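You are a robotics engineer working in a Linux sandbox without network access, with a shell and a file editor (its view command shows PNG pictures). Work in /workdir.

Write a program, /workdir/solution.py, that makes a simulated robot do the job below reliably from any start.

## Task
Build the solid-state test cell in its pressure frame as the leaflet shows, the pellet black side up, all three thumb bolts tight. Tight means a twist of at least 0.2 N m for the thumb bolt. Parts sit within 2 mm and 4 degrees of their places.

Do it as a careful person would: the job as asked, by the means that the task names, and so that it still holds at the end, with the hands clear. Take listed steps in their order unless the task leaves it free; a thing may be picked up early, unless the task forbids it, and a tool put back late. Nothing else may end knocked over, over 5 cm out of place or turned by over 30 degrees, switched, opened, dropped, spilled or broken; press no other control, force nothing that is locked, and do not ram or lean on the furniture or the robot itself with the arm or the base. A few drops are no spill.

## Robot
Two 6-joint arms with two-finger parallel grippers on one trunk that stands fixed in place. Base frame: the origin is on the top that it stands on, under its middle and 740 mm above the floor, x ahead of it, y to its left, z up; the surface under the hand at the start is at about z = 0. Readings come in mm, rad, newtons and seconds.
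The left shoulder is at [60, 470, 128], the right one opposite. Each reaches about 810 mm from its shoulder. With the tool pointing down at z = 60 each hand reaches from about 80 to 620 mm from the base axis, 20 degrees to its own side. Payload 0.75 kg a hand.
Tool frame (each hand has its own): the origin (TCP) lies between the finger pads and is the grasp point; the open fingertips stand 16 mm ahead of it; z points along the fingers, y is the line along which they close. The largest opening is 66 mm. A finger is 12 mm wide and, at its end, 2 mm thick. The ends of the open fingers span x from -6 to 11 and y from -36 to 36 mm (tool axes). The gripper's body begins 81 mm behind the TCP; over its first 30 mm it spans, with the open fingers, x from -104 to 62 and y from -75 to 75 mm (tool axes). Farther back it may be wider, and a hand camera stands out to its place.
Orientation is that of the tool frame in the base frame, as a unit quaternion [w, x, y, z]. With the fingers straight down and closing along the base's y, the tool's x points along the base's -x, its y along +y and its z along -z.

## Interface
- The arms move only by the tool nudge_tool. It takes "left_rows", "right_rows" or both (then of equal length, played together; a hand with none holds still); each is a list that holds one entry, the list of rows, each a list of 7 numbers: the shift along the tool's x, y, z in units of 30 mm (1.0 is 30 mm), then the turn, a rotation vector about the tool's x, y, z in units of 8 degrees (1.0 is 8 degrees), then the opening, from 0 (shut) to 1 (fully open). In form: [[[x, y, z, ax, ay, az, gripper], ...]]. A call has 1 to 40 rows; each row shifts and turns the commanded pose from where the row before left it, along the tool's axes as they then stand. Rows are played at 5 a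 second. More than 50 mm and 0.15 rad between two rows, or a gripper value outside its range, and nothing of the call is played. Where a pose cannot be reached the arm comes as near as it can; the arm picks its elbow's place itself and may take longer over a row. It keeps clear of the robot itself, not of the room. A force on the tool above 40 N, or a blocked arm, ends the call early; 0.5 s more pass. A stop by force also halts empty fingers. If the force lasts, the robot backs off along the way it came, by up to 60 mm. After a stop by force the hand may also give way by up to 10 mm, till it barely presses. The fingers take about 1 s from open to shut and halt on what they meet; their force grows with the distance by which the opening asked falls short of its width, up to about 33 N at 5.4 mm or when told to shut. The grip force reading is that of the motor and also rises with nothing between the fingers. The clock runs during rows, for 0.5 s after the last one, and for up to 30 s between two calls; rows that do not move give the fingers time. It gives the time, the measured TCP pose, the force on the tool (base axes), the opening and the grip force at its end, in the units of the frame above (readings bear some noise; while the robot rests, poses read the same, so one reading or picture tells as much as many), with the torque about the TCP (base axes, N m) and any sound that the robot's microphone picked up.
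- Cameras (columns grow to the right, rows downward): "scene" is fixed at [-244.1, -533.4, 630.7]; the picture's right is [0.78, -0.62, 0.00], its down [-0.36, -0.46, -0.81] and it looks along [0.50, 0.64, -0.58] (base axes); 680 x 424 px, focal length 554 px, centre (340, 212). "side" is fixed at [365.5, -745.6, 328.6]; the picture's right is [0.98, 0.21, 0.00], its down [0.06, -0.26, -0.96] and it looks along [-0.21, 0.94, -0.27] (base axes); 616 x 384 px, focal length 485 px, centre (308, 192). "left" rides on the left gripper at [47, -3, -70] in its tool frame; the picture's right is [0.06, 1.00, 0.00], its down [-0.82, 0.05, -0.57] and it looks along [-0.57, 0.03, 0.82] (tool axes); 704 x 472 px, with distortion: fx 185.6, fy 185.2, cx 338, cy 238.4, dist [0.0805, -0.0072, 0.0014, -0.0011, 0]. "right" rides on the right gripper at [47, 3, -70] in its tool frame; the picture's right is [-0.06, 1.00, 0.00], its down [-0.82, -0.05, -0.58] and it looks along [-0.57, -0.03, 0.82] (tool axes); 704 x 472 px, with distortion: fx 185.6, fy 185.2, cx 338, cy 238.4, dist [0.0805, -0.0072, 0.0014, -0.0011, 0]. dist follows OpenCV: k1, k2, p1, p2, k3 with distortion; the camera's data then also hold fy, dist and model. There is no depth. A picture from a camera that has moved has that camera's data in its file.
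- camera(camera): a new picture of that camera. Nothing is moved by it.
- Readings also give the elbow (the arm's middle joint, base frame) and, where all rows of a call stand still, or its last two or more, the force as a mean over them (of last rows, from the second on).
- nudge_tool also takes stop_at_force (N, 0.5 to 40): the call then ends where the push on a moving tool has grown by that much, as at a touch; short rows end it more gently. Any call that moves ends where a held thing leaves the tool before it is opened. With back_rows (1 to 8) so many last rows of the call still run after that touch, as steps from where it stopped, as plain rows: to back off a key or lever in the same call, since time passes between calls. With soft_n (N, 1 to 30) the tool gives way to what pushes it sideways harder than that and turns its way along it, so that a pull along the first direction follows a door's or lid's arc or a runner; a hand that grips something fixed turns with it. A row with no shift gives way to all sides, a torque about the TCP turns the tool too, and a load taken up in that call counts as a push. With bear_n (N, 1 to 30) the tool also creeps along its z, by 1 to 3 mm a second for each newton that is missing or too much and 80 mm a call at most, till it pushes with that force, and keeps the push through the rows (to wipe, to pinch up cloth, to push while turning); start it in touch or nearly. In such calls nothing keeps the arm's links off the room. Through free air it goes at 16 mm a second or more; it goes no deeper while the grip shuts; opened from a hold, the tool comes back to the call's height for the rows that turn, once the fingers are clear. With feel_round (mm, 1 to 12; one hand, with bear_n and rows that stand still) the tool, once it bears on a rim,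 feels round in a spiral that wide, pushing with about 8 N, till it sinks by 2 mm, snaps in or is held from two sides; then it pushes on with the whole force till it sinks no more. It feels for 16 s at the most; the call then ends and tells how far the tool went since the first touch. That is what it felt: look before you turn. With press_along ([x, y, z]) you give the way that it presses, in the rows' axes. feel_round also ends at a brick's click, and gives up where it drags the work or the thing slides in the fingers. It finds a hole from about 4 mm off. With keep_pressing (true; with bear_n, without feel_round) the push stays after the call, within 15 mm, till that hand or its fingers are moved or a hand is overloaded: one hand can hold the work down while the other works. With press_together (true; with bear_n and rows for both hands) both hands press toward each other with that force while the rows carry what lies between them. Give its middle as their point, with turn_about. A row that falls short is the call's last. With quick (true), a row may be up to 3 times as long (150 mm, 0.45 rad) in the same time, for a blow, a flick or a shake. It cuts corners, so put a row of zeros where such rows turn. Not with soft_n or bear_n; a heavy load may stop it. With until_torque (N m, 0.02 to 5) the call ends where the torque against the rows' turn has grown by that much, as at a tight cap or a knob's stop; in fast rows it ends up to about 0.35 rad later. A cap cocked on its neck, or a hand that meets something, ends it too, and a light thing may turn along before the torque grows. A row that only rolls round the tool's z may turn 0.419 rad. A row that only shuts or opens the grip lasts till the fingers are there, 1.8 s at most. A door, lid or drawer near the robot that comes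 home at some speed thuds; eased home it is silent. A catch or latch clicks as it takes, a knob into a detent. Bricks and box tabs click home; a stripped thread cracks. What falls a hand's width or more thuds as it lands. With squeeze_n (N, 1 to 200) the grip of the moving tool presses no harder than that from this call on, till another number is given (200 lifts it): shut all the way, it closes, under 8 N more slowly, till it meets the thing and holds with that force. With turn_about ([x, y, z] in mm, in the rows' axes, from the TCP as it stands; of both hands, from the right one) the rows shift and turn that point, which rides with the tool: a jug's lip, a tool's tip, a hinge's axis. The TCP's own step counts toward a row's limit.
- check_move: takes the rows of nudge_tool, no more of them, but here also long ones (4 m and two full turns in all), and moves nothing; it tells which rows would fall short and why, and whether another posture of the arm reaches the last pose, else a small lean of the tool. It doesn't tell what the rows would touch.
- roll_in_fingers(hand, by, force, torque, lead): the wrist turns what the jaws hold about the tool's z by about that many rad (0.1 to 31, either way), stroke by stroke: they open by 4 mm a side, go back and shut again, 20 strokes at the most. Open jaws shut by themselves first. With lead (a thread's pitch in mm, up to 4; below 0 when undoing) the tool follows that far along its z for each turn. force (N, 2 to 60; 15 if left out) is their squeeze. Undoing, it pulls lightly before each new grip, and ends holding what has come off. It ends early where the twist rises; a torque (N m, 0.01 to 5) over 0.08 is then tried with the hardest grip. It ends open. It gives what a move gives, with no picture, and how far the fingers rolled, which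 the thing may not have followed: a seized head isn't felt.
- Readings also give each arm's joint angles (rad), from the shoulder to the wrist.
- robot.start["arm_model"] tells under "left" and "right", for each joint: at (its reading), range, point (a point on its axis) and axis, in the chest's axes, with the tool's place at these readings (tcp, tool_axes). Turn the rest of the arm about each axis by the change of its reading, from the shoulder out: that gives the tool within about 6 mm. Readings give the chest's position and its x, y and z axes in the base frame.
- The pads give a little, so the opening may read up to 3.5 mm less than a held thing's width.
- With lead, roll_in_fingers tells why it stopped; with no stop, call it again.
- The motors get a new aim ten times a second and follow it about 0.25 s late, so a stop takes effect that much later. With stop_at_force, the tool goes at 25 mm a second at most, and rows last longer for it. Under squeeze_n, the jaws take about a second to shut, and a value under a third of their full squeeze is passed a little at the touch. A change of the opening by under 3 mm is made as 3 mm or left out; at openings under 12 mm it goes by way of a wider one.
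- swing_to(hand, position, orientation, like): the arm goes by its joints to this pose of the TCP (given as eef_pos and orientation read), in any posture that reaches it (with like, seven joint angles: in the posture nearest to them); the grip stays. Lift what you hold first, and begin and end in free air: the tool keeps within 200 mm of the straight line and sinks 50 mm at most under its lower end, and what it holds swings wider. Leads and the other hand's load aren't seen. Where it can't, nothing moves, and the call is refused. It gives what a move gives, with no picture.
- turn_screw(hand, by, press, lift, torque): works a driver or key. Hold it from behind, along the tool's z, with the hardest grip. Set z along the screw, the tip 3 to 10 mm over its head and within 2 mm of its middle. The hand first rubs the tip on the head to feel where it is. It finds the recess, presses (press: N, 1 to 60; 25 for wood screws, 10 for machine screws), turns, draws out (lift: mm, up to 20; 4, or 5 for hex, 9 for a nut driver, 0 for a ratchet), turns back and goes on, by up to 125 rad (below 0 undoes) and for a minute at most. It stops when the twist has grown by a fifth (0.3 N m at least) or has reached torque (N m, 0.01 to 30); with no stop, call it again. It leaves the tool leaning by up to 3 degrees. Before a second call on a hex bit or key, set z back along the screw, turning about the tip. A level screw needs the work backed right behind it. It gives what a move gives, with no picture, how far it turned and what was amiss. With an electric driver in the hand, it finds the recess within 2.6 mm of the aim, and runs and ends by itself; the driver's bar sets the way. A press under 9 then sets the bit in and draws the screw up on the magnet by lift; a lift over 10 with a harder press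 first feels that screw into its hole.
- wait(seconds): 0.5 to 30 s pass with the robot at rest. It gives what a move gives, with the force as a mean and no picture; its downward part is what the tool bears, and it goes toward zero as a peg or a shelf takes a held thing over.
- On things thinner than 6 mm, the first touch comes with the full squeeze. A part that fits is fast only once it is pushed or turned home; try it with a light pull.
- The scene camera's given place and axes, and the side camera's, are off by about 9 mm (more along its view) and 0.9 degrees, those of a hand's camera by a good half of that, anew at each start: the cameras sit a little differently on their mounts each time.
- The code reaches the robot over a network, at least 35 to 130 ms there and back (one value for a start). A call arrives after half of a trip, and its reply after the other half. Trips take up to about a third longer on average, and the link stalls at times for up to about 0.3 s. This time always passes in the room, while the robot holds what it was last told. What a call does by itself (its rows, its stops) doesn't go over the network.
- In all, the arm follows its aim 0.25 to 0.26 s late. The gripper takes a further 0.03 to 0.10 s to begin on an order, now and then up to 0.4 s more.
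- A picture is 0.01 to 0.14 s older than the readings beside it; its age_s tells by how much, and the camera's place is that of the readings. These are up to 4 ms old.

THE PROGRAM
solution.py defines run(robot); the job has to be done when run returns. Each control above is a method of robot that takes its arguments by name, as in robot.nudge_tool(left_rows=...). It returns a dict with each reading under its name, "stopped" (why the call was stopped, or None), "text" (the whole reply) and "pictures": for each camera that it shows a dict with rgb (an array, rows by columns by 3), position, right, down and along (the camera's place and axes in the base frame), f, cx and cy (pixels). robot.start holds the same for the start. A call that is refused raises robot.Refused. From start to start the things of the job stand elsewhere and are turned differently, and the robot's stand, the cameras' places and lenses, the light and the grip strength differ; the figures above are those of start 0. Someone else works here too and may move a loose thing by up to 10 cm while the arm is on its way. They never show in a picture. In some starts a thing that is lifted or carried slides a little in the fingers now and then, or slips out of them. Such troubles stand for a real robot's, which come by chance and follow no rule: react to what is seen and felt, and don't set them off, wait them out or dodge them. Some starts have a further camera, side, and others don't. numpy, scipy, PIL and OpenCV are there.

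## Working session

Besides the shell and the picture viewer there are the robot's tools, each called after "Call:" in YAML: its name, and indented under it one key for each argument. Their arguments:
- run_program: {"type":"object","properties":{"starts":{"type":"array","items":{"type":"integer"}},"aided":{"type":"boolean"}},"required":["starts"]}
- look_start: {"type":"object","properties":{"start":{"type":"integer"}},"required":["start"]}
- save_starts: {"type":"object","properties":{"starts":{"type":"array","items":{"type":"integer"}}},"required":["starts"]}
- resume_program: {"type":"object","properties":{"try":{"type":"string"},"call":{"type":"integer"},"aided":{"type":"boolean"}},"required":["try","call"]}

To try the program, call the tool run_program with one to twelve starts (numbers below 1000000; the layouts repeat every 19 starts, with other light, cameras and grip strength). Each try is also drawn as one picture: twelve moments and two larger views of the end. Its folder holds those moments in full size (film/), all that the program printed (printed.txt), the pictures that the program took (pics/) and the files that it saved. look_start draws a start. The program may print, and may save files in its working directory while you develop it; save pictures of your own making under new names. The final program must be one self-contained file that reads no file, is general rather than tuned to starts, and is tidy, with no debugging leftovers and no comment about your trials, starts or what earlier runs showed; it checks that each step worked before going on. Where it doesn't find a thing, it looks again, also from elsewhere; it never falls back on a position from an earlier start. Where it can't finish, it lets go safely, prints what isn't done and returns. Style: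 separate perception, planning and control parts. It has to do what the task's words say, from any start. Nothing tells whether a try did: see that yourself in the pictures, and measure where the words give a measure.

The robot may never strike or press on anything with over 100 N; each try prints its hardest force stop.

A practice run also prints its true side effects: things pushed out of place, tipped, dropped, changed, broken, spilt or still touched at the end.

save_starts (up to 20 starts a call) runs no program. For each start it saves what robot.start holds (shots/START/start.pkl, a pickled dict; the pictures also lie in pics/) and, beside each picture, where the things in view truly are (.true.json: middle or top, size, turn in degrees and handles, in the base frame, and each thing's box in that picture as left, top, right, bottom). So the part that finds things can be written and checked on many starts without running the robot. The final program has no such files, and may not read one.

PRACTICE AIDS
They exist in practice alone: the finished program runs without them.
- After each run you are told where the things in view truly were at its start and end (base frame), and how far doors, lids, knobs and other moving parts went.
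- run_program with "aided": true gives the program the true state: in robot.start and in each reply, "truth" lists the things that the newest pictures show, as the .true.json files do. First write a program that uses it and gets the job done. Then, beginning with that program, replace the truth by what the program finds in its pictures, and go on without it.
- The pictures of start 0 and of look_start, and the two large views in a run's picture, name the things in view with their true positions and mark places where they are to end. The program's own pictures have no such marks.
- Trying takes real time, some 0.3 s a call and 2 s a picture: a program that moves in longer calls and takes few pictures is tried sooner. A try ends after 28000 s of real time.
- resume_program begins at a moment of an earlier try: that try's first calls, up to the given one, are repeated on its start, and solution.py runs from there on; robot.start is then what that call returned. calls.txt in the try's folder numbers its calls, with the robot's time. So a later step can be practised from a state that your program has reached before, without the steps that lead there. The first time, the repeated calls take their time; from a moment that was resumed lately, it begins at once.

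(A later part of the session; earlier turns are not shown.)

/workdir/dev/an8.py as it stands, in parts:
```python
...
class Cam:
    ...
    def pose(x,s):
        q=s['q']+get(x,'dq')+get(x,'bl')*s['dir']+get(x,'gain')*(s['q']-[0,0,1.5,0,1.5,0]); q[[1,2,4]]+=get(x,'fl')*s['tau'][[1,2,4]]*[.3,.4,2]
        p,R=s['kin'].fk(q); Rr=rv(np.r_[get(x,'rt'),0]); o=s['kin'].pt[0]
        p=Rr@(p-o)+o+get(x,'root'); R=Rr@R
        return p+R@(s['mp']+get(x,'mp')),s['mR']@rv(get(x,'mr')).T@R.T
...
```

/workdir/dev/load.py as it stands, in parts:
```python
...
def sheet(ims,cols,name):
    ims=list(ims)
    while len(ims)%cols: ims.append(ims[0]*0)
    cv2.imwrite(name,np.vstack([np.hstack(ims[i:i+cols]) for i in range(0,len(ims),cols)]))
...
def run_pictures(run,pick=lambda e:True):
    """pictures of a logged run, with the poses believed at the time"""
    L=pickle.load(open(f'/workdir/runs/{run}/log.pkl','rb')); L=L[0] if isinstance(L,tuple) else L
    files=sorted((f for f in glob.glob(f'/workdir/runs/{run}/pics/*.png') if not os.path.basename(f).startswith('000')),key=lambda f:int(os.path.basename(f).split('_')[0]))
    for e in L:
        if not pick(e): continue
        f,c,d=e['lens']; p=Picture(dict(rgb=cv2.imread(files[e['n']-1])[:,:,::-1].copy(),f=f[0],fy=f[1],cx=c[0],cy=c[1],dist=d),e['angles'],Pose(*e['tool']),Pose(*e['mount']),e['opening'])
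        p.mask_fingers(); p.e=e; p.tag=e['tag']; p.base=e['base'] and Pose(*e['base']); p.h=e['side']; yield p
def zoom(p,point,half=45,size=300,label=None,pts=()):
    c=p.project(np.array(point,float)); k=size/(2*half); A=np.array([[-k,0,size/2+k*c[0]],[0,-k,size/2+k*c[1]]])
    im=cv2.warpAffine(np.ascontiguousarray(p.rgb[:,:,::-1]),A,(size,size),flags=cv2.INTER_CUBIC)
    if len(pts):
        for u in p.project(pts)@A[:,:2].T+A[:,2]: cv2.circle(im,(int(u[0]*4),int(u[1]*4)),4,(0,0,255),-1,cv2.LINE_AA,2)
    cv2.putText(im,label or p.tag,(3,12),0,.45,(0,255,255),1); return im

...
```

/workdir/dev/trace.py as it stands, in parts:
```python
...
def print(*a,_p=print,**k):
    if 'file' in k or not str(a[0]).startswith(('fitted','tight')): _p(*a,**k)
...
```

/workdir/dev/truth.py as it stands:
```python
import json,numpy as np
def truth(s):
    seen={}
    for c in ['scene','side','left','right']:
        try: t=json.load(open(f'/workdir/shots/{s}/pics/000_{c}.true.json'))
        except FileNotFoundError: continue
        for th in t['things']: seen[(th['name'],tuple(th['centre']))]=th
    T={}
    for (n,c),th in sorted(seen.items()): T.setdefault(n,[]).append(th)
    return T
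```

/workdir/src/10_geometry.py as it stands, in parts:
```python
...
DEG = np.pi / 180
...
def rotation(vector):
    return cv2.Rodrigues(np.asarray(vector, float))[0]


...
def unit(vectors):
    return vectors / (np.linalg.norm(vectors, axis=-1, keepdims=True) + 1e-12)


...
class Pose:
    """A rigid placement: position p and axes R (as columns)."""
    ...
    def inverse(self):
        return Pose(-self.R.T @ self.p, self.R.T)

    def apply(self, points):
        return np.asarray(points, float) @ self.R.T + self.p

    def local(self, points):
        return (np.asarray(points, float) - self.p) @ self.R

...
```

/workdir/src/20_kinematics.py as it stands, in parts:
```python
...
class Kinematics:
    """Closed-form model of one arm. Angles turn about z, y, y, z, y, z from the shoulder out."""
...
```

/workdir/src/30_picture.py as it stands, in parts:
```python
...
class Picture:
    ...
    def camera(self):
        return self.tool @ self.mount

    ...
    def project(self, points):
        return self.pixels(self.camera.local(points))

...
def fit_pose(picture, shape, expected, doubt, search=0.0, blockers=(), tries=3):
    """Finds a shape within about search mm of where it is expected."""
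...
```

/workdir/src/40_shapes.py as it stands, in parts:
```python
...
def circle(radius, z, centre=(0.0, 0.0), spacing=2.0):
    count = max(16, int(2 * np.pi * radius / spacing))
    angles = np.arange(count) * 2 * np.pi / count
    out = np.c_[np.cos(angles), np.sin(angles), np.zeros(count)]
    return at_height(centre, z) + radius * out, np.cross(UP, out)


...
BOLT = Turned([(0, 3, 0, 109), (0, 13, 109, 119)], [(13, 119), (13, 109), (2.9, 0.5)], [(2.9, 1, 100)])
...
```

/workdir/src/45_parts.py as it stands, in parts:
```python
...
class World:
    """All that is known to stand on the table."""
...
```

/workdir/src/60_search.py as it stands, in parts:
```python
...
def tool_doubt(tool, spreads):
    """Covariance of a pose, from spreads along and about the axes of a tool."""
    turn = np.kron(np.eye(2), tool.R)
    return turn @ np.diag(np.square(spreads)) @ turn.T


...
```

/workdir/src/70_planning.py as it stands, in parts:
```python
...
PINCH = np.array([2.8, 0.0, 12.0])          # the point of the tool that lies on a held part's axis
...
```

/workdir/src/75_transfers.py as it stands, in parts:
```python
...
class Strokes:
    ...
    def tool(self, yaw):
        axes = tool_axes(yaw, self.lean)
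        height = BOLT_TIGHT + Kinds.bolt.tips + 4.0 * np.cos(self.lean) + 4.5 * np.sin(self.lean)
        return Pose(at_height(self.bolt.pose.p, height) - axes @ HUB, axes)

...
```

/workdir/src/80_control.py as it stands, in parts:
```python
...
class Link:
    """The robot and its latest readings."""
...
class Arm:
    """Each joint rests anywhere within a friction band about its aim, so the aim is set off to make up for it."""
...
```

View /workdir/tmp/z.png

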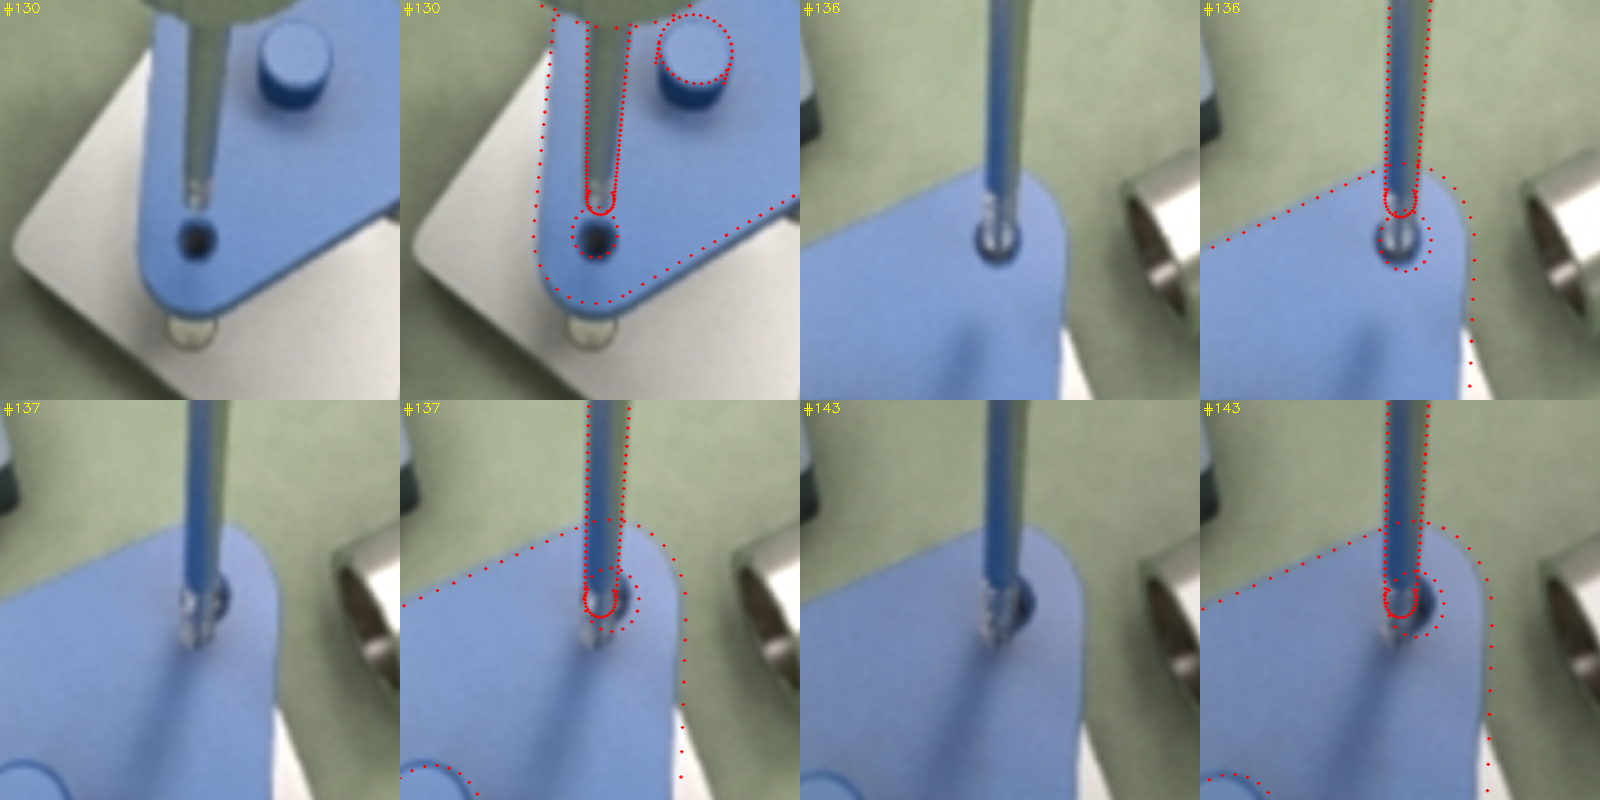

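```bash
cd /workdir; cat > dev/an31.py <<'EOF'
exec(open('/workdir/dev/load.py').read())
ims=[];D=[]
for run in sorted(os.path.basename(r) for r in glob.glob('runs/02[12]_*')):
    for p in run_pictures(run,lambda e:e.get('hold') and e['hold'][0]=='thumb bolt'):
        h=p.e['hold']; pose=p.tool@Pose(h[1],h[2])
        if run.startswith('022') and p.e['n'] not in(130,136,137,144,148,156,160,161,168): continue
        if pose.p[2]<40 or p.tag.startswith(('deep','down','open')): continue
        ims.append(zoom(p,pose.p,28,200,'%s #%d %s'%(run[2]+run[9:],p.e['n'],p.tag[:5]),pose.apply(circle(2.9,.5)[0][::2])))
print(len(ims)); sheet(ims[:48],8,'tmp/z.png')
EOF
python3 dev/an31.py
```

```text
37
```

View /workdir/tmp/z.png

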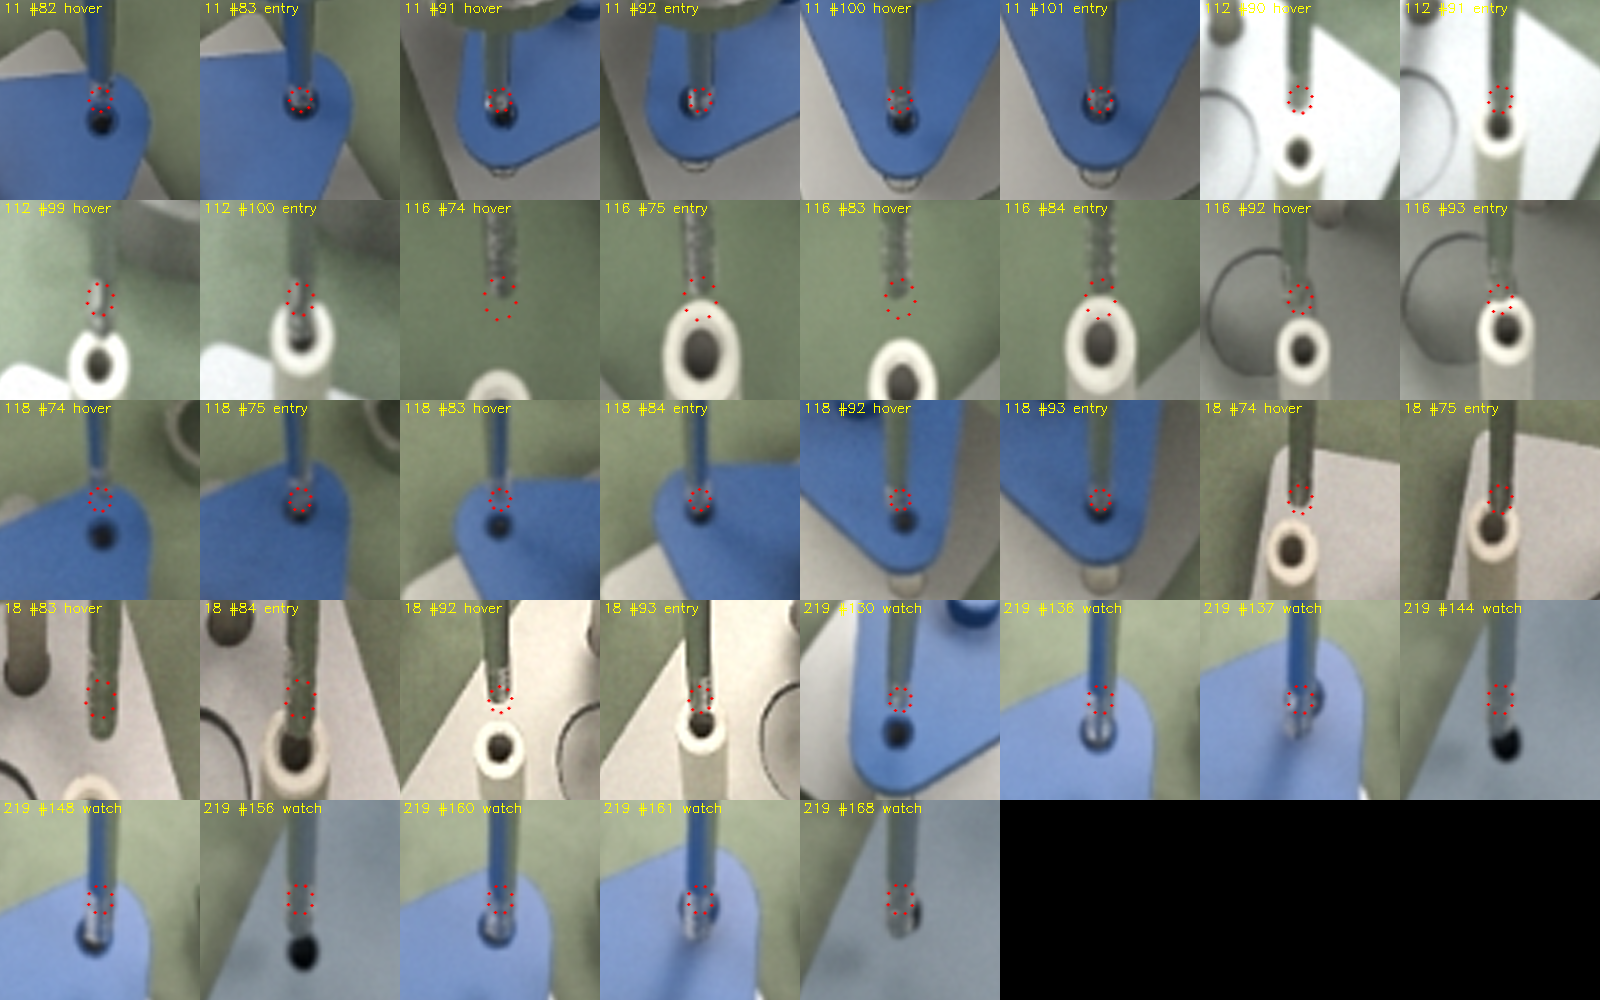

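```bash
cd /workdir; cat > dev/an32.py <<'EOF'
exec(open('/workdir/dev/load.py').read())
run=sys.argv[1]; s=int(run.split('start')[1])%19
st=pickle.load(open(f'/workdir/shots/{s}/start.pkl','rb'))
class R: start=st
W=World(); L=Link(R); A={h:Arm(L,h,W) for h in('left','right')}
LOG,M=pickle.load(open(f'runs/{run}/log.pkl','rb'))
t0,t1=float(sys.argv[2]),float(sys.argv[3]); line=[];prev=None
for m in M:
    if not(t0<=m[6]<=t1) : continue
    a=A[m[1]]; a.calibration.values=m[11]; z=a.calibration.tool(m[5]).apply(PINCH)[2]
    if m[0]=='play':
        if len(line)>5: print(prev,' '.join(line))
        line=[]
    else: line.append('%.1f:%.0f'%(z,m[10][2])); prev='%d %s %s'%(m[6],m[1][0],m[7])
EOF
python3 dev/an32.py 022_start19 180 1090;  python3 dev/an32.py 022_start22 180 690
```

```text
204 l None 12.3:1 11.1:1 10.1:1 9.9:-2 9.8:-0 9.9:0 10.0:0 10.0:0 10.0:0
234 l white cup 34.8:0 32.8:0 32.8:-1 32.8:-1 32.8:-0 32.8:-1 32.9:-0 32.9:-1 32.5:2 31.5:1 30.1:-0 30.0:1 28.8:1 28.5:1 27.6:1 27.4:1 27.3:4 27.3:5 26.9:7 27.3:3
273 l steel piston 58.3:1 56.1:-1 56.1:-1 55.1:0 54.2:-0 54.2:-0 53.1:0 52.5:-1 52.2:0 52.1:0 50.3:1 50.4:3 50.3:4 50.3:4 50.2:7 50.2:4
292 l None 28.7:1 27.3:0 27.3:0 27.2:0 27.3:-1 27.4:1 27.5:-0
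314 l lower seal ring 73.0:1 71.3:-0 71.4:-0 71.5:-1 71.5:0 71.7:-1 71.7:-1 71.9:-0 71.5:1
345 l lower seal ring 74.4:-1 73.9:-0 72.8:1 72.3:-0 72.3:-1 72.3:1 71.2:1 69.3:1 68.7:2 67.3:0 66.2:0 64.7:1 64.7:-1 63.9:1 63.3:1 62.7:1 62.7:1 61.3:2 58.1:1 55.9:-0 54.4:1 52.6:1 51.0:0 49.6:1 49.0:2 48.6:-0 47.7:1 46.2:1 44.7:1 44.1:4 44.1:3 44.0:5 43.9:3
388 l cell body 27.3:1 25.9:1 24.4:-0 25.6:-0 25.6:-0 24.3:1 24.1:4 23.9:6 23.9:2 23.8:6 23.8:1
427 l cell body 90.6:0 89.4:1 89.3:0 88.5:1 87.8:1 87.7:1 86.4:0 85.8:2 85.9:6 85.9:5 85.9:5 85.9:6
440 l cell body 88.7:-0 88.7:-0 88.7:0 88.7:0 88.9:-1 88.9:-1 88.9:-0 88.8:-1 88.8:-0 87.2:0 86.0:3 85.9:2 85.8:7 85.8:5 85.8:8
449 l cell body 88.7:-1 89.0:-0 88.1:-0 86.8:-0 85.8:1 86.0:3 85.8:6 85.8:5 85.8:7
478 l cell body 88.6:-1 88.3:-0 87.1:-1 88.0:-2 88.7:-1 87.6:-0 87.4:1 85.0:1 84.9:0 83.7:1 83.6:-0 82.3:0 82.2:-1 81.3:2 80.9:0 80.0:0 79.9:1 79.0:0 77.7:-0 75.4:1 72.8:1 72.0:-1 68.9:1 67.8:-1 66.3:1 66.2:0 65.4:0 64.7:1 64.4:-0 63.7:5 63.7:6 63.6:6 63.6:6 63.6:7 63.6:2
509 r None 15.5:0 13.3:1 13.2:-1 15.4:-1 14.5:1 14.1:0 14.1:1 14.0:-0 14.1:-0 14.3:0
558 r steel jacket 95.4:0 95.5:-1 95.5:-3 95.6:-2 95.3:-1 96.9:-1 94.9:-0 95.5:-3 95.1:-1 95.0:-1 94.7:0 91.9:-0 91.4:-0 91.5:-0 90.8:1 87.6:-1 84.6:-1 83.8:0 83.6:-0 79.9:-0 79.1:-1 79.2:-1 77.6:-0 77.4:-2 74.3:0 74.1:0 72.9:0 72.5:-0 70.1:-1 68.4:-1 67.6:-1 66.2:-1 65.2:-1 65.3:-1 62.5:-0 62.7:-1 62.6:0 62.1:2 62.0:3 61.9:5 62.1:-2
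613 l pellet 89.5:0 88.2:0 88.2:-1 88.3:-0 88.3:-0 87.9:0 88.0:-0 87.3:1 86.8:0 86.8:0 86.8:1 85.7:1 85.2:1 85.1:1 84.3:1 83.7:1 83.4:1 83.0:6 82.8:9 82.9:3
632 l None 29.5:1 28.5:0 28.5:-0 28.6:-1 28.6:-1 28.5:1 28.0:-1 28.0:-1
661 l upper seal ring 88.9:1 87.4:-0 86.8:-1 88.2:0 88.3:-1 88.4:-0 88.4:0 88.4:-1 87.2:0 86.7:-0 86.7:0 85.9:1 85.2:1 84.9:0 83.8:1 83.4:-0 82.8:2 82.7:1 81.7:2 81.6:0 81.0:1 80.9:-0
725 l brass piston 101.8:0 102.1:-1 102.1:-1 102.1:-0 102.2:-1 102.4:-1 101.3:-2 101.1:-1 100.8:-0 99.7:0 99.0:-0 98.9:0 98.3:0 97.6:-1 97.4:-2 95.7:0 93.7:-1 94.2:-0 93.8:-1 92.2:0 92.1:1 91.0:-1 90.3:-1 89.1:-1 88.9:0 88.0:1 87.9:1 87.9:2 87.7:3 87.3:5 87.4:3
751 r None 11.9:1 10.3:1 9.4:1 8.7:-1 7.3:0 7.2:-1 7.2:-1 8.8:-2 8.9:-1
786 r black cap 108.3:0 107.0:1 107.7:-1 108.1:0 105.5:1 107.3:-2 107.4:-1 107.7:0 107.4:2 106.2:0 104.2:-1 104.7:-1 103.2:1 103.4:-0 102.6:1 102.3:0 101.2:0 101.0:1 100.6:1 99.7:5 99.7:3 99.8:6 99.5:7 100.4:-0
816 l None 90.6:1 85.5:-0 83.3:1 83.4:-1 83.5:1 83.7:-0
842 l spacer sleeve 99.1:0 98.4:0 98.3:-0 98.7:0 96.2:0 97.2:-1 97.4:-1 97.5:-2 97.9:-0 97.6:0 97.4:0 96.0:0 95.6:-0 95.5:0
858 l spacer sleeve 99.5:-1 99.4:0 99.4:0 98.0:0 97.3:0 97.3:1 97.2:0 96.8:1 96.5:1 94.6:2 94.5:1 94.2:1 92.5:1 92.1:1 91.5:1 91.2:2 91.1:6 91.1:-0
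902 l spacer sleeve 101.1:1 99.9:0 99.9:-1 99.9:0 97.9:-0 97.9:2 95.9:1 94.3:1 93.0:1 92.7:7 92.7:7 92.7:6 92.7:8 92.6:0
952 r spacer sleeve 101.0:1 100.2:0 100.8:-1 100.1:-2 99.0:0 99.0:1 94.0:-2 93.1:-1 93.1:0 93.1:5 92.8:7 92.5:10 92.6:0
1002 r pressure plate 126.5:-1 126.5:-3 129.1:-3 131.6:-3 130.7:-2 133.0:-4 132.4:-0 132.0:-3 127.2:-1 126.3:-0 125.1:-0 124.8:-1 123.7:3 123.6:0 123.9:1 123.8:2 123.6:6 123.8:0
1070 l thumb bolt 236.0:1 233.4:-0 232.2:-2 232.4:-2 233.4:-0 233.5:1 233.4:-1 232.0:0 231.8:1 230.5:1 230.2:1 229.2:1 229.1:0 228.0:1 226.9:0 225.4:2 225.0:2 223.9:1 223.5:2 221.9:1 221.4:1 220.1:0 219.6:1 218.2:1 217.7:1 216.7:1 215.7:0 215.1:2 214.6:2 214.1:0 213.9:1 213.0:1
1084 l thumb bolt 140.2:0 138.6:-0 136.9:1 135.9:1 135.1:1 134.4:1 132.8:0 131.2:1 130.2:2 130.2:1 130.2:2 130.2:6 130.2:4 130.2:1
229 l white cup 34.7:1 33.0:-0 33.0:0 33.2:-0 33.2:1 33.2:-0 33.3:-0 32.9:1 32.7:1 30.3:2 30.1:0 28.5:1 28.2:-0 27.1:3 27.1:0 27.0:6 27.0:8 27.0:7 27.4:-0
277 l steel piston 64.7:0 64.4:-0 63.6:1 64.2:-1 64.2:0 64.1:-0 63.6:0 63.6:-1 62.7:-1 61.9:-1 61.9:-0 60.0:0 58.5:-0 58.5:0 56.9:4 56.8:4 56.8:6 56.8:5 56.8:6 57.3:-1
295 l None 30.1:2 28.5:1 28.6:-1 26.9:0 28.9:-1 28.2:1 28.2:-0
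324 l lower seal ring 71.9:1 71.4:1 70.5:-0 70.4:-0 69.1:2 66.9:0 64.6:0 64.4:0 61.7:1 60.4:-0 58.1:2 55.1:0 52.0:-0 48.8:0 46.3:1 44.4:-0 44.3:1 43.6:2 43.5:3 43.1:5 43.2:0
370 l cell body 92.4:1 89.8:0 89.0:0 86.9:0 86.0:1 85.7:1 82.6:1 81.8:0 81.8:-0 79.6:1 78.1:0 74.8:0 72.1:-0 71.0:1 67.4:1 65.4:0 64.7:4 64.6:3 64.5:10 64.5:5 64.5:7 64.6:0
421 l steel jacket 95.9:-0 95.1:-2 95.1:-1 95.2:-1 92.9:-1 93.8:-1 94.2:-0 94.3:-1 91.2:0 89.8:-0 89.7:-1 88.0:-0 85.3:-1 83.5:-1 81.1:-0 77.9:-1 74.6:-0 70.5:-1 67.5:0 64.8:-0 63.9:-0 62.9:-1 62.0:-0 61.5:0 61.1:0 61.1:3 60.8:8 61.2:7 61.0:-1
466 l pellet 87.3:-1 86.5:0 86.8:0 85.5:1 85.6:0 85.7:-0 86.1:-2 86.2:-0 85.0:1 84.7:0 83.6:2 83.1:1 82.8:1 82.7:2 82.7:6 82.8:2
502 l upper seal ring 90.8:1 88.1:-0 87.7:0 86.5:1 85.5:0 85.4:-1 83.1:0 82.1:1 81.0:1 81.5:-0
565 l brass piston 104.1:-1 103.7:-1 103.6:0 103.2:-1 102.7:-2 102.3:-0 103.3:-2 103.7:-2 102.3:-0 102.2:-1 100.2:-1 97.5:-0 95.9:-1 95.2:-2 95.0:-0 90.9:0 89.6:0 89.6:0 89.0:7 89.0:7 88.8:6 88.9:6 89.1:2
596 r None 6.5:1 7.1:0 6.7:0 5.1:0 6.3:-0 6.4:1 6.1:1 5.8:0 5.9:-0 5.9:0 6.4:0 5.9:1
624 r black cap 105.5:0 105.5:0 105.8:0 105.7:0 105.6:-0 105.6:0 105.6:0 105.6:0 102.7:1 102.0:1 101.5:-1 101.6:0 99.2:0 98.9:2 98.7:5 98.7:6 98.7:9 98.8:3
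670 r spacer sleeve 100.6:0 98.4:1 98.3:1 98.3:-1 98.3:-0 98.3:-0 98.3:-1 98.4:1 98.0:0 95.1:1 93.3:-1 92.8:1 92.6:4 92.6:3 92.6:5 92.6:8 93.0:-1
```

```bash
cd /workdir; cat > dev/an33.py <<'EOF'
exec(open('/workdir/dev/load.py').read())
def pivoted(tool, pose, angle):
    pivot, turn = tool.apply(PINCH), rotation(tool.R[:, 1] * angle)
    return Pose(pivot + turn @ (pose.p - pivot), turn @ pose.R)
def shank_end(picture, pose):
    rim = unit(pose.local(picture.camera.p) * [1, 1, 0])
    return picture.project(pose.apply(1.9 * rim))
def end_scores(picture, pose, steps):
    tip, further, beside = picture.project(pose.apply([[0,0,0.],[0,0,15.]]).tolist()+[pose.p+3*picture.tool.R[:,1]])
    along = unit(tip - further); across = along[::-1] * [1, -1]; half = np.linalg.norm(beside - tip)
    sides = np.r_[-half - 3, -half - 2, np.linspace(-0.7, 0.7, 7) * half, half + 2, half + 3]
    grid = shank_end(picture,pose) + steps[:, None, None] * along + sides[None, :, None] * across
    strip = cv2.remap(picture.colours, grid.astype(np.float32), None, cv2.INTER_LINEAR)
    left, inside, right = strip[:, :2].mean(axis=1, keepdims=True), strip[:, 2:-2], strip[:, -2:].mean(axis=1, keepdims=True)
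    share = np.clip(((inside-left)*(right-left)).sum(axis=2,keepdims=True)/(np.square(right-left).sum(axis=2,keepdims=True)+1e-6),0,1)
    stands_out = np.sqrt(np.square(inside-left-share*(right-left)).sum(axis=2).mean(axis=1)) / (0.5*strip[:, :, 0].mean(axis=1) + 40)
    return stands_out, along
steps=np.arange(-24,24.1,.5)
def find(ps,pose):
    tot=0
    for p in ps:
        c,along=end_scores(p,p.tool@pose,steps); c=np.minimum(c,.2)
        k=np.r_[np.linspace(.3,1,12),0,-np.linspace(1,.3,12)]
        tot=tot+np.correlate(c,k,'same')/k[:12].sum()
    tot[:12]=tot[-12:]=0
    i=np.argmax(tot); return steps[i],tot[i]/len(ps),along,c
ims=[]
for run in sorted(os.path.basename(r) for r in glob.glob('runs/02[12]_*')):
    for p in run_pictures(run,lambda e:e.get('hold') and e['hold'][0]=='thumb bolt'):
        h=p.e['hold']; hp=Pose(h[1],h[2]); pose=p.tool@hp
        if run.startswith('022') and p.e['n'] not in(130,136,137,144,148,156,160,161,168): continue
        if pose.p[2]<40 or p.tag.startswith(('deep','down','open')): continue
        pose=fit_pose(p,BOLT,pose,tool_doubt(p.tool,[1,1,.7,.012,.005,.01]),3.).pose; hp=p.tool.inverse()@pose
        t,sc,along,c=find([p],hp)
        im=zoom(p,pose.p,28,200,'%s #%d %.1f %.2f'%(run[9:],p.e['n'],t,sc)); k=200/56
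        q=100-k*(shank_end(p,pose)+t*along-p.project(pose.p)); cv2.line(im,(int(q[0])-25,int(q[1])),(int(q[0])-12,int(q[1])),(0,0,255));cv2.line(im,(int(q[0])+25,int(q[1])),(int(q[0])+12,int(q[1])),(0,0,255))
        for s_,v in zip(steps,c): cv2.circle(im,(int(5+v*200),int(q[1]+(s_-t)*k)),1,(0,255,255))
        ims.append(im)
sheet(ims[:48],8,'tmp/z.png')
EOF
python3 dev/an33.py
```

```text
(no output)
```

View /workdir/tmp/z.png

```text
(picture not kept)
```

```bash
cd /workdir; cat dev/an27.py | cut -c1-260; python3 - <<'EOF'
exec(open('/workdir/dev/truth.py').read())
for s in range(19):
    T=truth(s); f=lambda n:(tuple(int(v) for v in T[n][0]['centre'][:2]) if n in T else None)
    print(s,'base',f('pressure frame base'),'cup',f('white insulator cup'),'pis',f('steel piston'),'body',f('cell body'),'jac',f('steel jacket'),'brass',f('brass piston'),'cap',f('black insulator cap'),'plate',f('pressure plate'),'pel',f('cell pellet'),'slv',f('spacer sleeve'))
EOF
```

```text
exec(open('dev/load.py').read()); exec(open('dev/truth.py').read()); exec(open('dev/job1.py').read().split('MOVES=[]')[0])
import time
class R: pass
for s in map(int,sys.argv[1:]):
    r=R(); r.start=pickle.load(open(f'shots/{s}/start.pkl','rb')); j=Job(r); tr=truth(s); tr2=truth(s+19)
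    for n in tr2:
        if len(tr.get(n,[]))<len(tr2[n]): tr[n]=tr2[n]
    j.seed([t for v in tr.values() for t in v]); w=j.world; out=[]; t0=time.time()
    todo=[(k,np.zeros(3)) for k in (Kinds.cup,Kinds.steel_piston,Kinds.lower_ring,Kinds.body,Kinds.jacket,Kinds.pellet,Kinds.upper_ring,Kinds.brass_piston,Kinds.cap)]+[(Kinds.sleeve,p) for p in BOLT_PLACES]+[(Kinds.plate,np.zeros(3))]+[(Kinds.bolt,p) for p in 
    for k,p in todo:
        c=[t for t in w.things if t.kind is k and t.fitted is None]
        if not c: out.append(k.name+' MISSING'); continue
        th=max(c,key=lambda t:t.pose.p[1]); loc=Pose(at_height(p,k.seat)); place=w.base@loc; rise=k.entry-k.seat+18
        t=plan_transfer(j.arms,w,th,place,rise,SLIGHT_LEANS if k in(Kinds.sleeve,Kinds.bolt) else SLIGHT_LEANS[:9]); nm=k.name.split()[-1][:4]
        if t: out.append('%s:%s%d'%(nm,t.arm.side[0],round(t.lean/DEG)))
        else:
            t=plan_fetch(j.arms,w,th,place,rise); out.append('%s:F%s%d'%(nm,t.arm.side[0],round(t.lean/DEG)) if t else nm+':NONE')
        th.fitted=loc; w.move_base(w.base)
    print(s,' '.join(out),'%.0fs'%(time.time()-t0),flush=True)
0 base (244, 105) cup (195, 322) pis (198, 261) body (-5, 295) jac (136, -28) brass (318, 545) cap (391, -222) plate (111, -152) pel (325, 300) slv (252, -25)
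1 base (186, -66) cup (189, 56) pis (480, 173) body (397, 232) jac (27, 134) brass (203, 141) cap (300, -133) plate (4, -272) pel (296, 162) slv (177, -284)
2 base (210, 23) cup (164, 289) pis (454, 232) body (36, 155) jac (373, 9) brass (271, -115) cap (204, -120) plate (9, -246) pel (286, 257) slv (273, -213)
3 base (225, 6) cup (320, 415) pis (211, 314) body (195, 160) jac (362, 51) brass (526, 305) cap (358, -66) plate (69, -268) pel (370, 242) slv (231, -232)
4 base (210, -86) cup (186, 81) pis (192, 316) body (-49, 221) jac (74, 168) brass (159, 165) cap (410, -360) plate (-74, -165) pel (274, 133) slv (215, -329)
5 base (272, -32) cup (465, 249) pis (276, 159) body (88, -14) jac (416, -26) brass (360, 350) cap (195, -163) plate (220, -365) pel (368, 214) slv (352, -193)
6 base (234, -20) cup (220, 207) pis (85, 259) body (85, 99) jac (302, 305) brass (169, 357) cap (497, -279) plate (44, -202) pel (383, 208) slv (278, -255)
7 base (284, 17) cup (163, 204) pis (46, 234) body (233, 276) jac (406, -18) brass (433, 380) cap (183, -143) plate (241, -295) pel (324, 233) slv (382, -223)
8 base (146, 86) cup (160, 229) pis (10, 266) body (347, 135) jac (187, -59) brass (217, 360) cap (248, -319) plate (134, -254) pel (314, 291) slv (315, -180)
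9 base (154, -108) cup (-72, -84) pis (-20, 182) body (112, 31) jac (292, -43) brass (466, 100) cap (357, -233) plate (4, -306) pel (295, 150) slv (233, -457)
10 base (341, -12) cup (148, -66) pis (237, 168) body (91, -5) jac (196, 56) brass (500, 212) cap (80, -137) plate (201, -359) pel (350, 223) slv (324, -224)
11 base (177, -76) cup (46, 242) pis (330, 239) body (229, 313) jac (-66, 168) brass (104, 138) cap (87, 44) plate (-37, -327) pel (200, 158) slv (122, -323)
12 base (140, 78) cup (-18, 104) pis (94, -92) body (188, 426) jac (221, -58) brass (139, 333) cap (335, -318) plate (176, -219) pel (279, 288) slv (303, -43)
13 base (199, -55) cup (182, 82) pis (29, 151) body (210, 350) jac (226, 205) brass (199, 281) cap (81, 81) plate (149, -204) pel (331, 165) slv (295, -329)
14 base (296, 0) cup (171, 311) pis (73, 161) body (398, 270) jac (132, 18) brass (275, 335) cap (185, -221) plate (1, -208) pel (294, 212) slv (257, -120)
15 base (233, 55) cup (90, 127) pis (-44, 178) body (143, 209) jac (406, 243) brass (166, 346) cap (161, -77) plate (71, -237) pel (289, 259) slv (215, -211)
16 base (262, 109) cup (334, 270) pis (246, 250) body (181, 277) jac (111, 49) brass (405, 397) cap (303, -245) plate (253, -94) pel (404, 279) slv (394, -210)
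17 base (159, -12) cup (112, 173) pis (293, -1) body (92, 331) jac (174, 131) brass (287, 60) cap (319, -74) plate (-27, -166) pel (258, 277) slv (182, -165)
18 base (289, -37) cup (311, 106) pis (186, 224) body (153, 14) jac (415, 13) brass (414, -90) cap (235, -265) plate (124, -109) pel (412, 214) slv (390, -207)
```

```bash
cd /workdir; sed -n 158,200p dev/job2.py | cut -c1-330; grep -h -i -n "roll" runs/021_*/notes.txt | cut -c1-420 | head -24; python3 - <<'EOF'
exec(open('/workdir/dev/load.py').read())
st=pickle.load(open('shots/0/start.pkl','rb')); K=Kinematics(st['arm_model']['right'],np.array([0,0,128.])); print(K.hand,K.fore,K.upper,K.low/DEG,K.high/DEG, np.array(st['arm_model']['right']['range'])/DEG)
EOF
```

```text
        k=thing.kind; w=self.world
        for _ in range(3):
            place=w.base@Pose(at_height(local.p,k.seat),local.R); rise=k.entry-k.seat+18
            t=plan_transfer(self.arms,w,thing,place,rise,SLIGHT_LEANS if k in(Kinds.sleeve,Kinds.bolt) else SLIGHT_LEANS[:7])
            if t:
                self.take(t.arm,thing,t.take_yaw,t.lean); self.put(t.arm,thing,local,t.put_yaw,t.lean,k.entry,k.seat); return t.arm
            t=plan_fetch(self.arms,w,thing,place,rise)
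            if not t: raise Trouble('no plan '+k.name)
            self.take(t.arm,thing,t.take_yaw,t.lean); self.put(t.arm,thing,t.place,t.put_yaw,t.lean,0.,0.)


    def tighten(self, thing, mode):
        w=self.world; k=thing.kind; cloud=w.cloud([thing]); HUB=np.array([0,0,12.]); best=None
        G=lambda yaw,lean:(lambda R:Pose(at_height(thing.pose.p,120.+4*np.cos(lean)+4.5*abs(np.sin(lean)))-R@HUB,R))(tool_axes(yaw,lean))
        for lean in np.array([25,30,35] if mode=='lean' else [0,15,20,25,30,35])*DEG:
            for arm in self.arms:
                yaws=arm.planner.bearing(thing.pose.p)+np.arange(-160,161,10)*DEG
                ok=[arm.planner.reaches(G(y,lean),.015) and arm.planner.reaches(G(y,lean).shifted(UP*25),.015) and arm_clearance(arm.kinematics,G(y,lean),cloud)>12 for y in yaws]
                for n in range(19 if lean==0 else 13,8,-1):
                    for i in range(len(yaws)-n+1):
                        if all(ok[i:i+n]):
                            c=-n+abs(i+n/2-16.5)*.05+10*arm.planner.strain(G(yaws[i+n//2],lean))
                            if best is None or c<best[0]: best=(c,arm,lean,yaws[i],yaws[i+n-1])
            if best: break
        if not best: note('cannot tighten'); return
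        c,arm,lean,y0,y1=best; self.use(arm); note('tighten',mode,arm.side,lean/DEG,(y1-y0)/DEG)
        def see(tag):
            p=self.look(arm,tag); f=fit_pose(p,k.shape,thing.pose,[1.5,1.5,3,.005,.005,.005],4,w.blockers(thing.pose.p,[thing])); note('  bolt',f.pose.p-thing.pose.p,f.pose.p[2],f.support); thing.pose=f.pose; return p
        ym=(y0+y1)/2 if mode=='roll' and lean==0 else y1
        arm.travel(G(ym,lean).shifted(UP*28)); self.see_base(arm,see('before turn'))
        arm.set_fingers(38); arm.glide(G(ym,lean).shifted(UP*1.5)); arm.settle(G(ym,lean),.5,HUB); see('at turn')
        if mode=='roll' and lean==0:
            for i in range(4):
                t0=self.link.readings['time_s']; a0=arm.tool
                r=self.link.call('roll_in_fingers',hand=arm.side,by=25,force=15,torque=.3,lead=1.0 if i==0 else .2)
                txt=[l for l in r['text'].split('\n') if not l.startswith(('left_','right_','chest','time'))]
                note('  roll',r['time_s']-t0,a0.change_to(arm.tool),r['stopped'],txt)
                see('turned')
                if any(x in ' '.join(txt) for x in('tight','torque','twist')): break
            arm.grip=arm.opening; arm.swing(arm.aim(arm.angles,0.))
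        else:
            arc=lambda a,b:[G(y,lean) for y in np.linspace(a,b,int(abs(b-a)/.1)+2)[1:]]
            total=0; hard=0; t0=self.link.readings['time_s']
76:tighten roll right 0.0 180.0
80:  roll 64.0 [-0.55, -0.45, -0.94, -0.01, -0.02, -2.56] None ['fingers rolled: 18.326', 'strokes: 7']
82:  roll 54.1 [2.21, -4.11, -4.99, -0.02, -0.03, -3.11] the grip shut on nothing ['fingers rolled: 9.425', 'strokes: 4', 'stopped: the grip shut on nothing']
84:  roll 32.0 [1.8, 2.11, 0.5, -0.01, -0.02, -0.83] the twist at the wrist rose to the torque asked for ['fingers rolled: 3.979', 'strokes: 4', 'stopped: the twist at the wrist rose to the torque asked for']
70:tighten roll left 0.0 180.0
74:  roll 65.4 [-0.85, 3.32, -19.76, -0.02, 0.01, -2.56] None ['fingers rolled: 18.326', 'strokes: 7']
76:  roll 56.9 [-0.57, 1.17, -16.17, 0.02, 0.0, 2.11] the twist at the wrist rose to the torque asked for ['fingers rolled: 10.821', 'strokes: 6', 'stopped: the twist at the wrist rose to the torque asked for']
70:tighten roll right 0.0 180.0
74:  roll 71.1 [-1.25, -0.69, -5.86, 0.01, 0.02, -2.63] None ['fingers rolled: 12.043', 'strokes: 5']
76:  roll 60.9 [-0.44, 4.5, 2.04, 0.0, -0.01, 0.01] None ['fingers rolled: 9.652', 'strokes: 7']
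78:  roll 64.8 [-0.68, -5.35, -2.95, -0.03, -0.03, 2.06] the twist at the wrist rose to the torque asked for ['fingers rolled: 8.343', 'strokes: 6', 'stopped: the twist at the wrist rose to the torque asked for']
70:tighten roll left 0.0 180.0
74:  roll 65.6 [-0.54, 4.74, -17.27, -0.01, 0.01, -2.56] None ['fingers rolled: 18.326', 'strokes: 7']
76:  roll 57.6 [0.56, 0.73, -13.21, 0.0, -0.01, 2.06] the twist at the wrist rose to the torque asked for ['fingers rolled: 9.844', 'strokes: 6', 'stopped: the twist at the wrist rose to the torque asked for']
199.7438860140655 300.0301818150967 [ 59.54   0.   299.99] [ -64. -104.    2. -175. -105. -175.] [ 76.  70. 178. 175. 126. 175.] [[-175.  175.]
 [-104.   70.]
 [   0.    0.]
 [   2.  178.]
 [-175.  175.]
 [-105.  126.]
 [-175.  175.]]
```

```bash
cd /workdir; ls dev; grep -l check_move dev/*.py runs/*/solution.py | head -20; for f in $(grep -l check_move runs/*/solution.py | head -8); do d=$(dirname $f); echo == $d; head -c 1500 $d/printed.txt; done
```

```text
an1.py
an10.py
an11.py
an12.py
an13.py
an14.py
an15.py
an16.py
an17.py
an18.py
an19.py
an2.py
an20.py
an21.py
an22.py
an23.py
an24.py
an25.py
an26.py
an27.py
an28.py
an2b.py
an3.py
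an30.py
an31.py
an32.py
an33.py
an4.py
an5.py
an6.py
an7.py
an8.py
an9.py
base_lib.py
data.py
e1.py
e10.py
e11.py
e12.py
e2.py
e3.py
e4.py
e5.py
e6.py
e7.py
e8.py
e9.py
fit0.py
geo.py
job1.py
job2.py
lay.py
lint.py
load.py
mk.sh
trace.py
truth.py
v1.py
v2.py
z.py
zb.py
dev/e4.py
dev/e5.py
runs/008_start4/solution.py
runs/010_start4/solution.py
== runs/008_start4
left 200 20 70 [128. 282.  20.] every row is in reach
left 200 20 76 [108. 276.  20.] every row is in reach
left 200 20 80 [ 95. 273.  20.] left hand would fall short: row 1 (row 1: the arm would meet the robot's body; short by 21.0 mm and 0.07 rad; no clear posture reaches the last pose from here; it does with the tool turned by [-0.052, 0.262, 0.0] rad about the base axes)
left 200 20 90 [ 60. 270.  20.] left hand would fall short: row 1 (row 1: the arm would meet the robot's body; short by 75.0 mm and 0.262 rad; no clear posture reaches the last pose from here; it does with the tool turned by [0.0, 0.262, 0.0] rad about the base axes)
left 200 20 100 [ 25. 273.  20.] left hand would fall short: row 1 (row 1: the arm would meet the robot's body; short by 117.0 mm and 0.471 rad; no clear posture reaches the last pose from here; it does with the tool turned by [0.087, 0.524, 0.0] rad about the base axes)
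left 200 20 115 [-25. 289.  20.] left hand would fall short: row 1 (row 1: the arm would meet the robot's body; short by 167.0 mm and 0.716 rad; no clear posture reaches the last pose from here)
left 200 20 130 [-69. 317.  20.] left hand would fall short: row 1 (row 1: the arm would meet the robot's body; short by 203.0 mm and 0.96 rad; no clear posture reaches the last pose from here)
left 200 20 -76 [108. 664.  20.] left hand would fall short: row 1 (row 1: the arm would meet the robot's body; short by 61.0 mm and 0.244 rad; no clear posture reaches the last pose from here;== runs/010_start4
far
  REF it found no way there; nothing moved
mast
  REF it found no way there; nothing moved
85 [ 86. 171. 200.]
  REF it found no way there; nothing moved
100 [  8. 175. 200.]
  REF it found no way there; nothing moved
115 [-67. 198. 200.]
  REF it found no way there; nothing moved
130 [-133.  240.  200.]
  REF it found no way there; nothing moved
150 [-200.  320.  200.]
  REF it found no way there; nothing moved
170 [-235.  418.  200.]
  REF it found no way there; nothing moved
-1.2 1.2 left hand would fall short: row 19, 20, 21, 22, 23, 24, 25, 26, 27, 28, 29, 30, 31, 32, 33, 34, 35, 36, 37, 38 (row 19: the arm would meet the robot's body; short by 4.0 mm and 0.07 rad; no clear posture reaches the last pose from here)
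-0.6 0.6 left hand would fall short: row 19, 20, 21, 22, 23, 24, 25, 26, 27, 28, 29, 30, 31, 32, 33, 34, 35, 36, 37, 38 (row 19: the arm would meet the robot's body; short by 4.0 mm and 0.07 rad; no clear posture reaches the last pose from here; it does with the tool t
0.0 0.3 left hand would fall short: row 19, 20, 21, 22, 23, 24, 25, 26, 27, 28, 29, 30, 31, 32, 33, 34, 35, 36, 37, 38 (row 19: the arm would meet the robot's body; short by 20.0 mm and 0.052 rad; no clear posture reaches the last pose from here; it does with the tool
0.6 0.3 left hand would fall short: row 18, 19, 20, 21, 22, 23, 24, 25, 26, 27, 28, 29, 30, 31, 32, 33, 34, 35, 36, 37, 38 (row 18: the arm would meet the robot's body; short by 5.0 mm and 0.0 rad; no clear posture reaches the l
```

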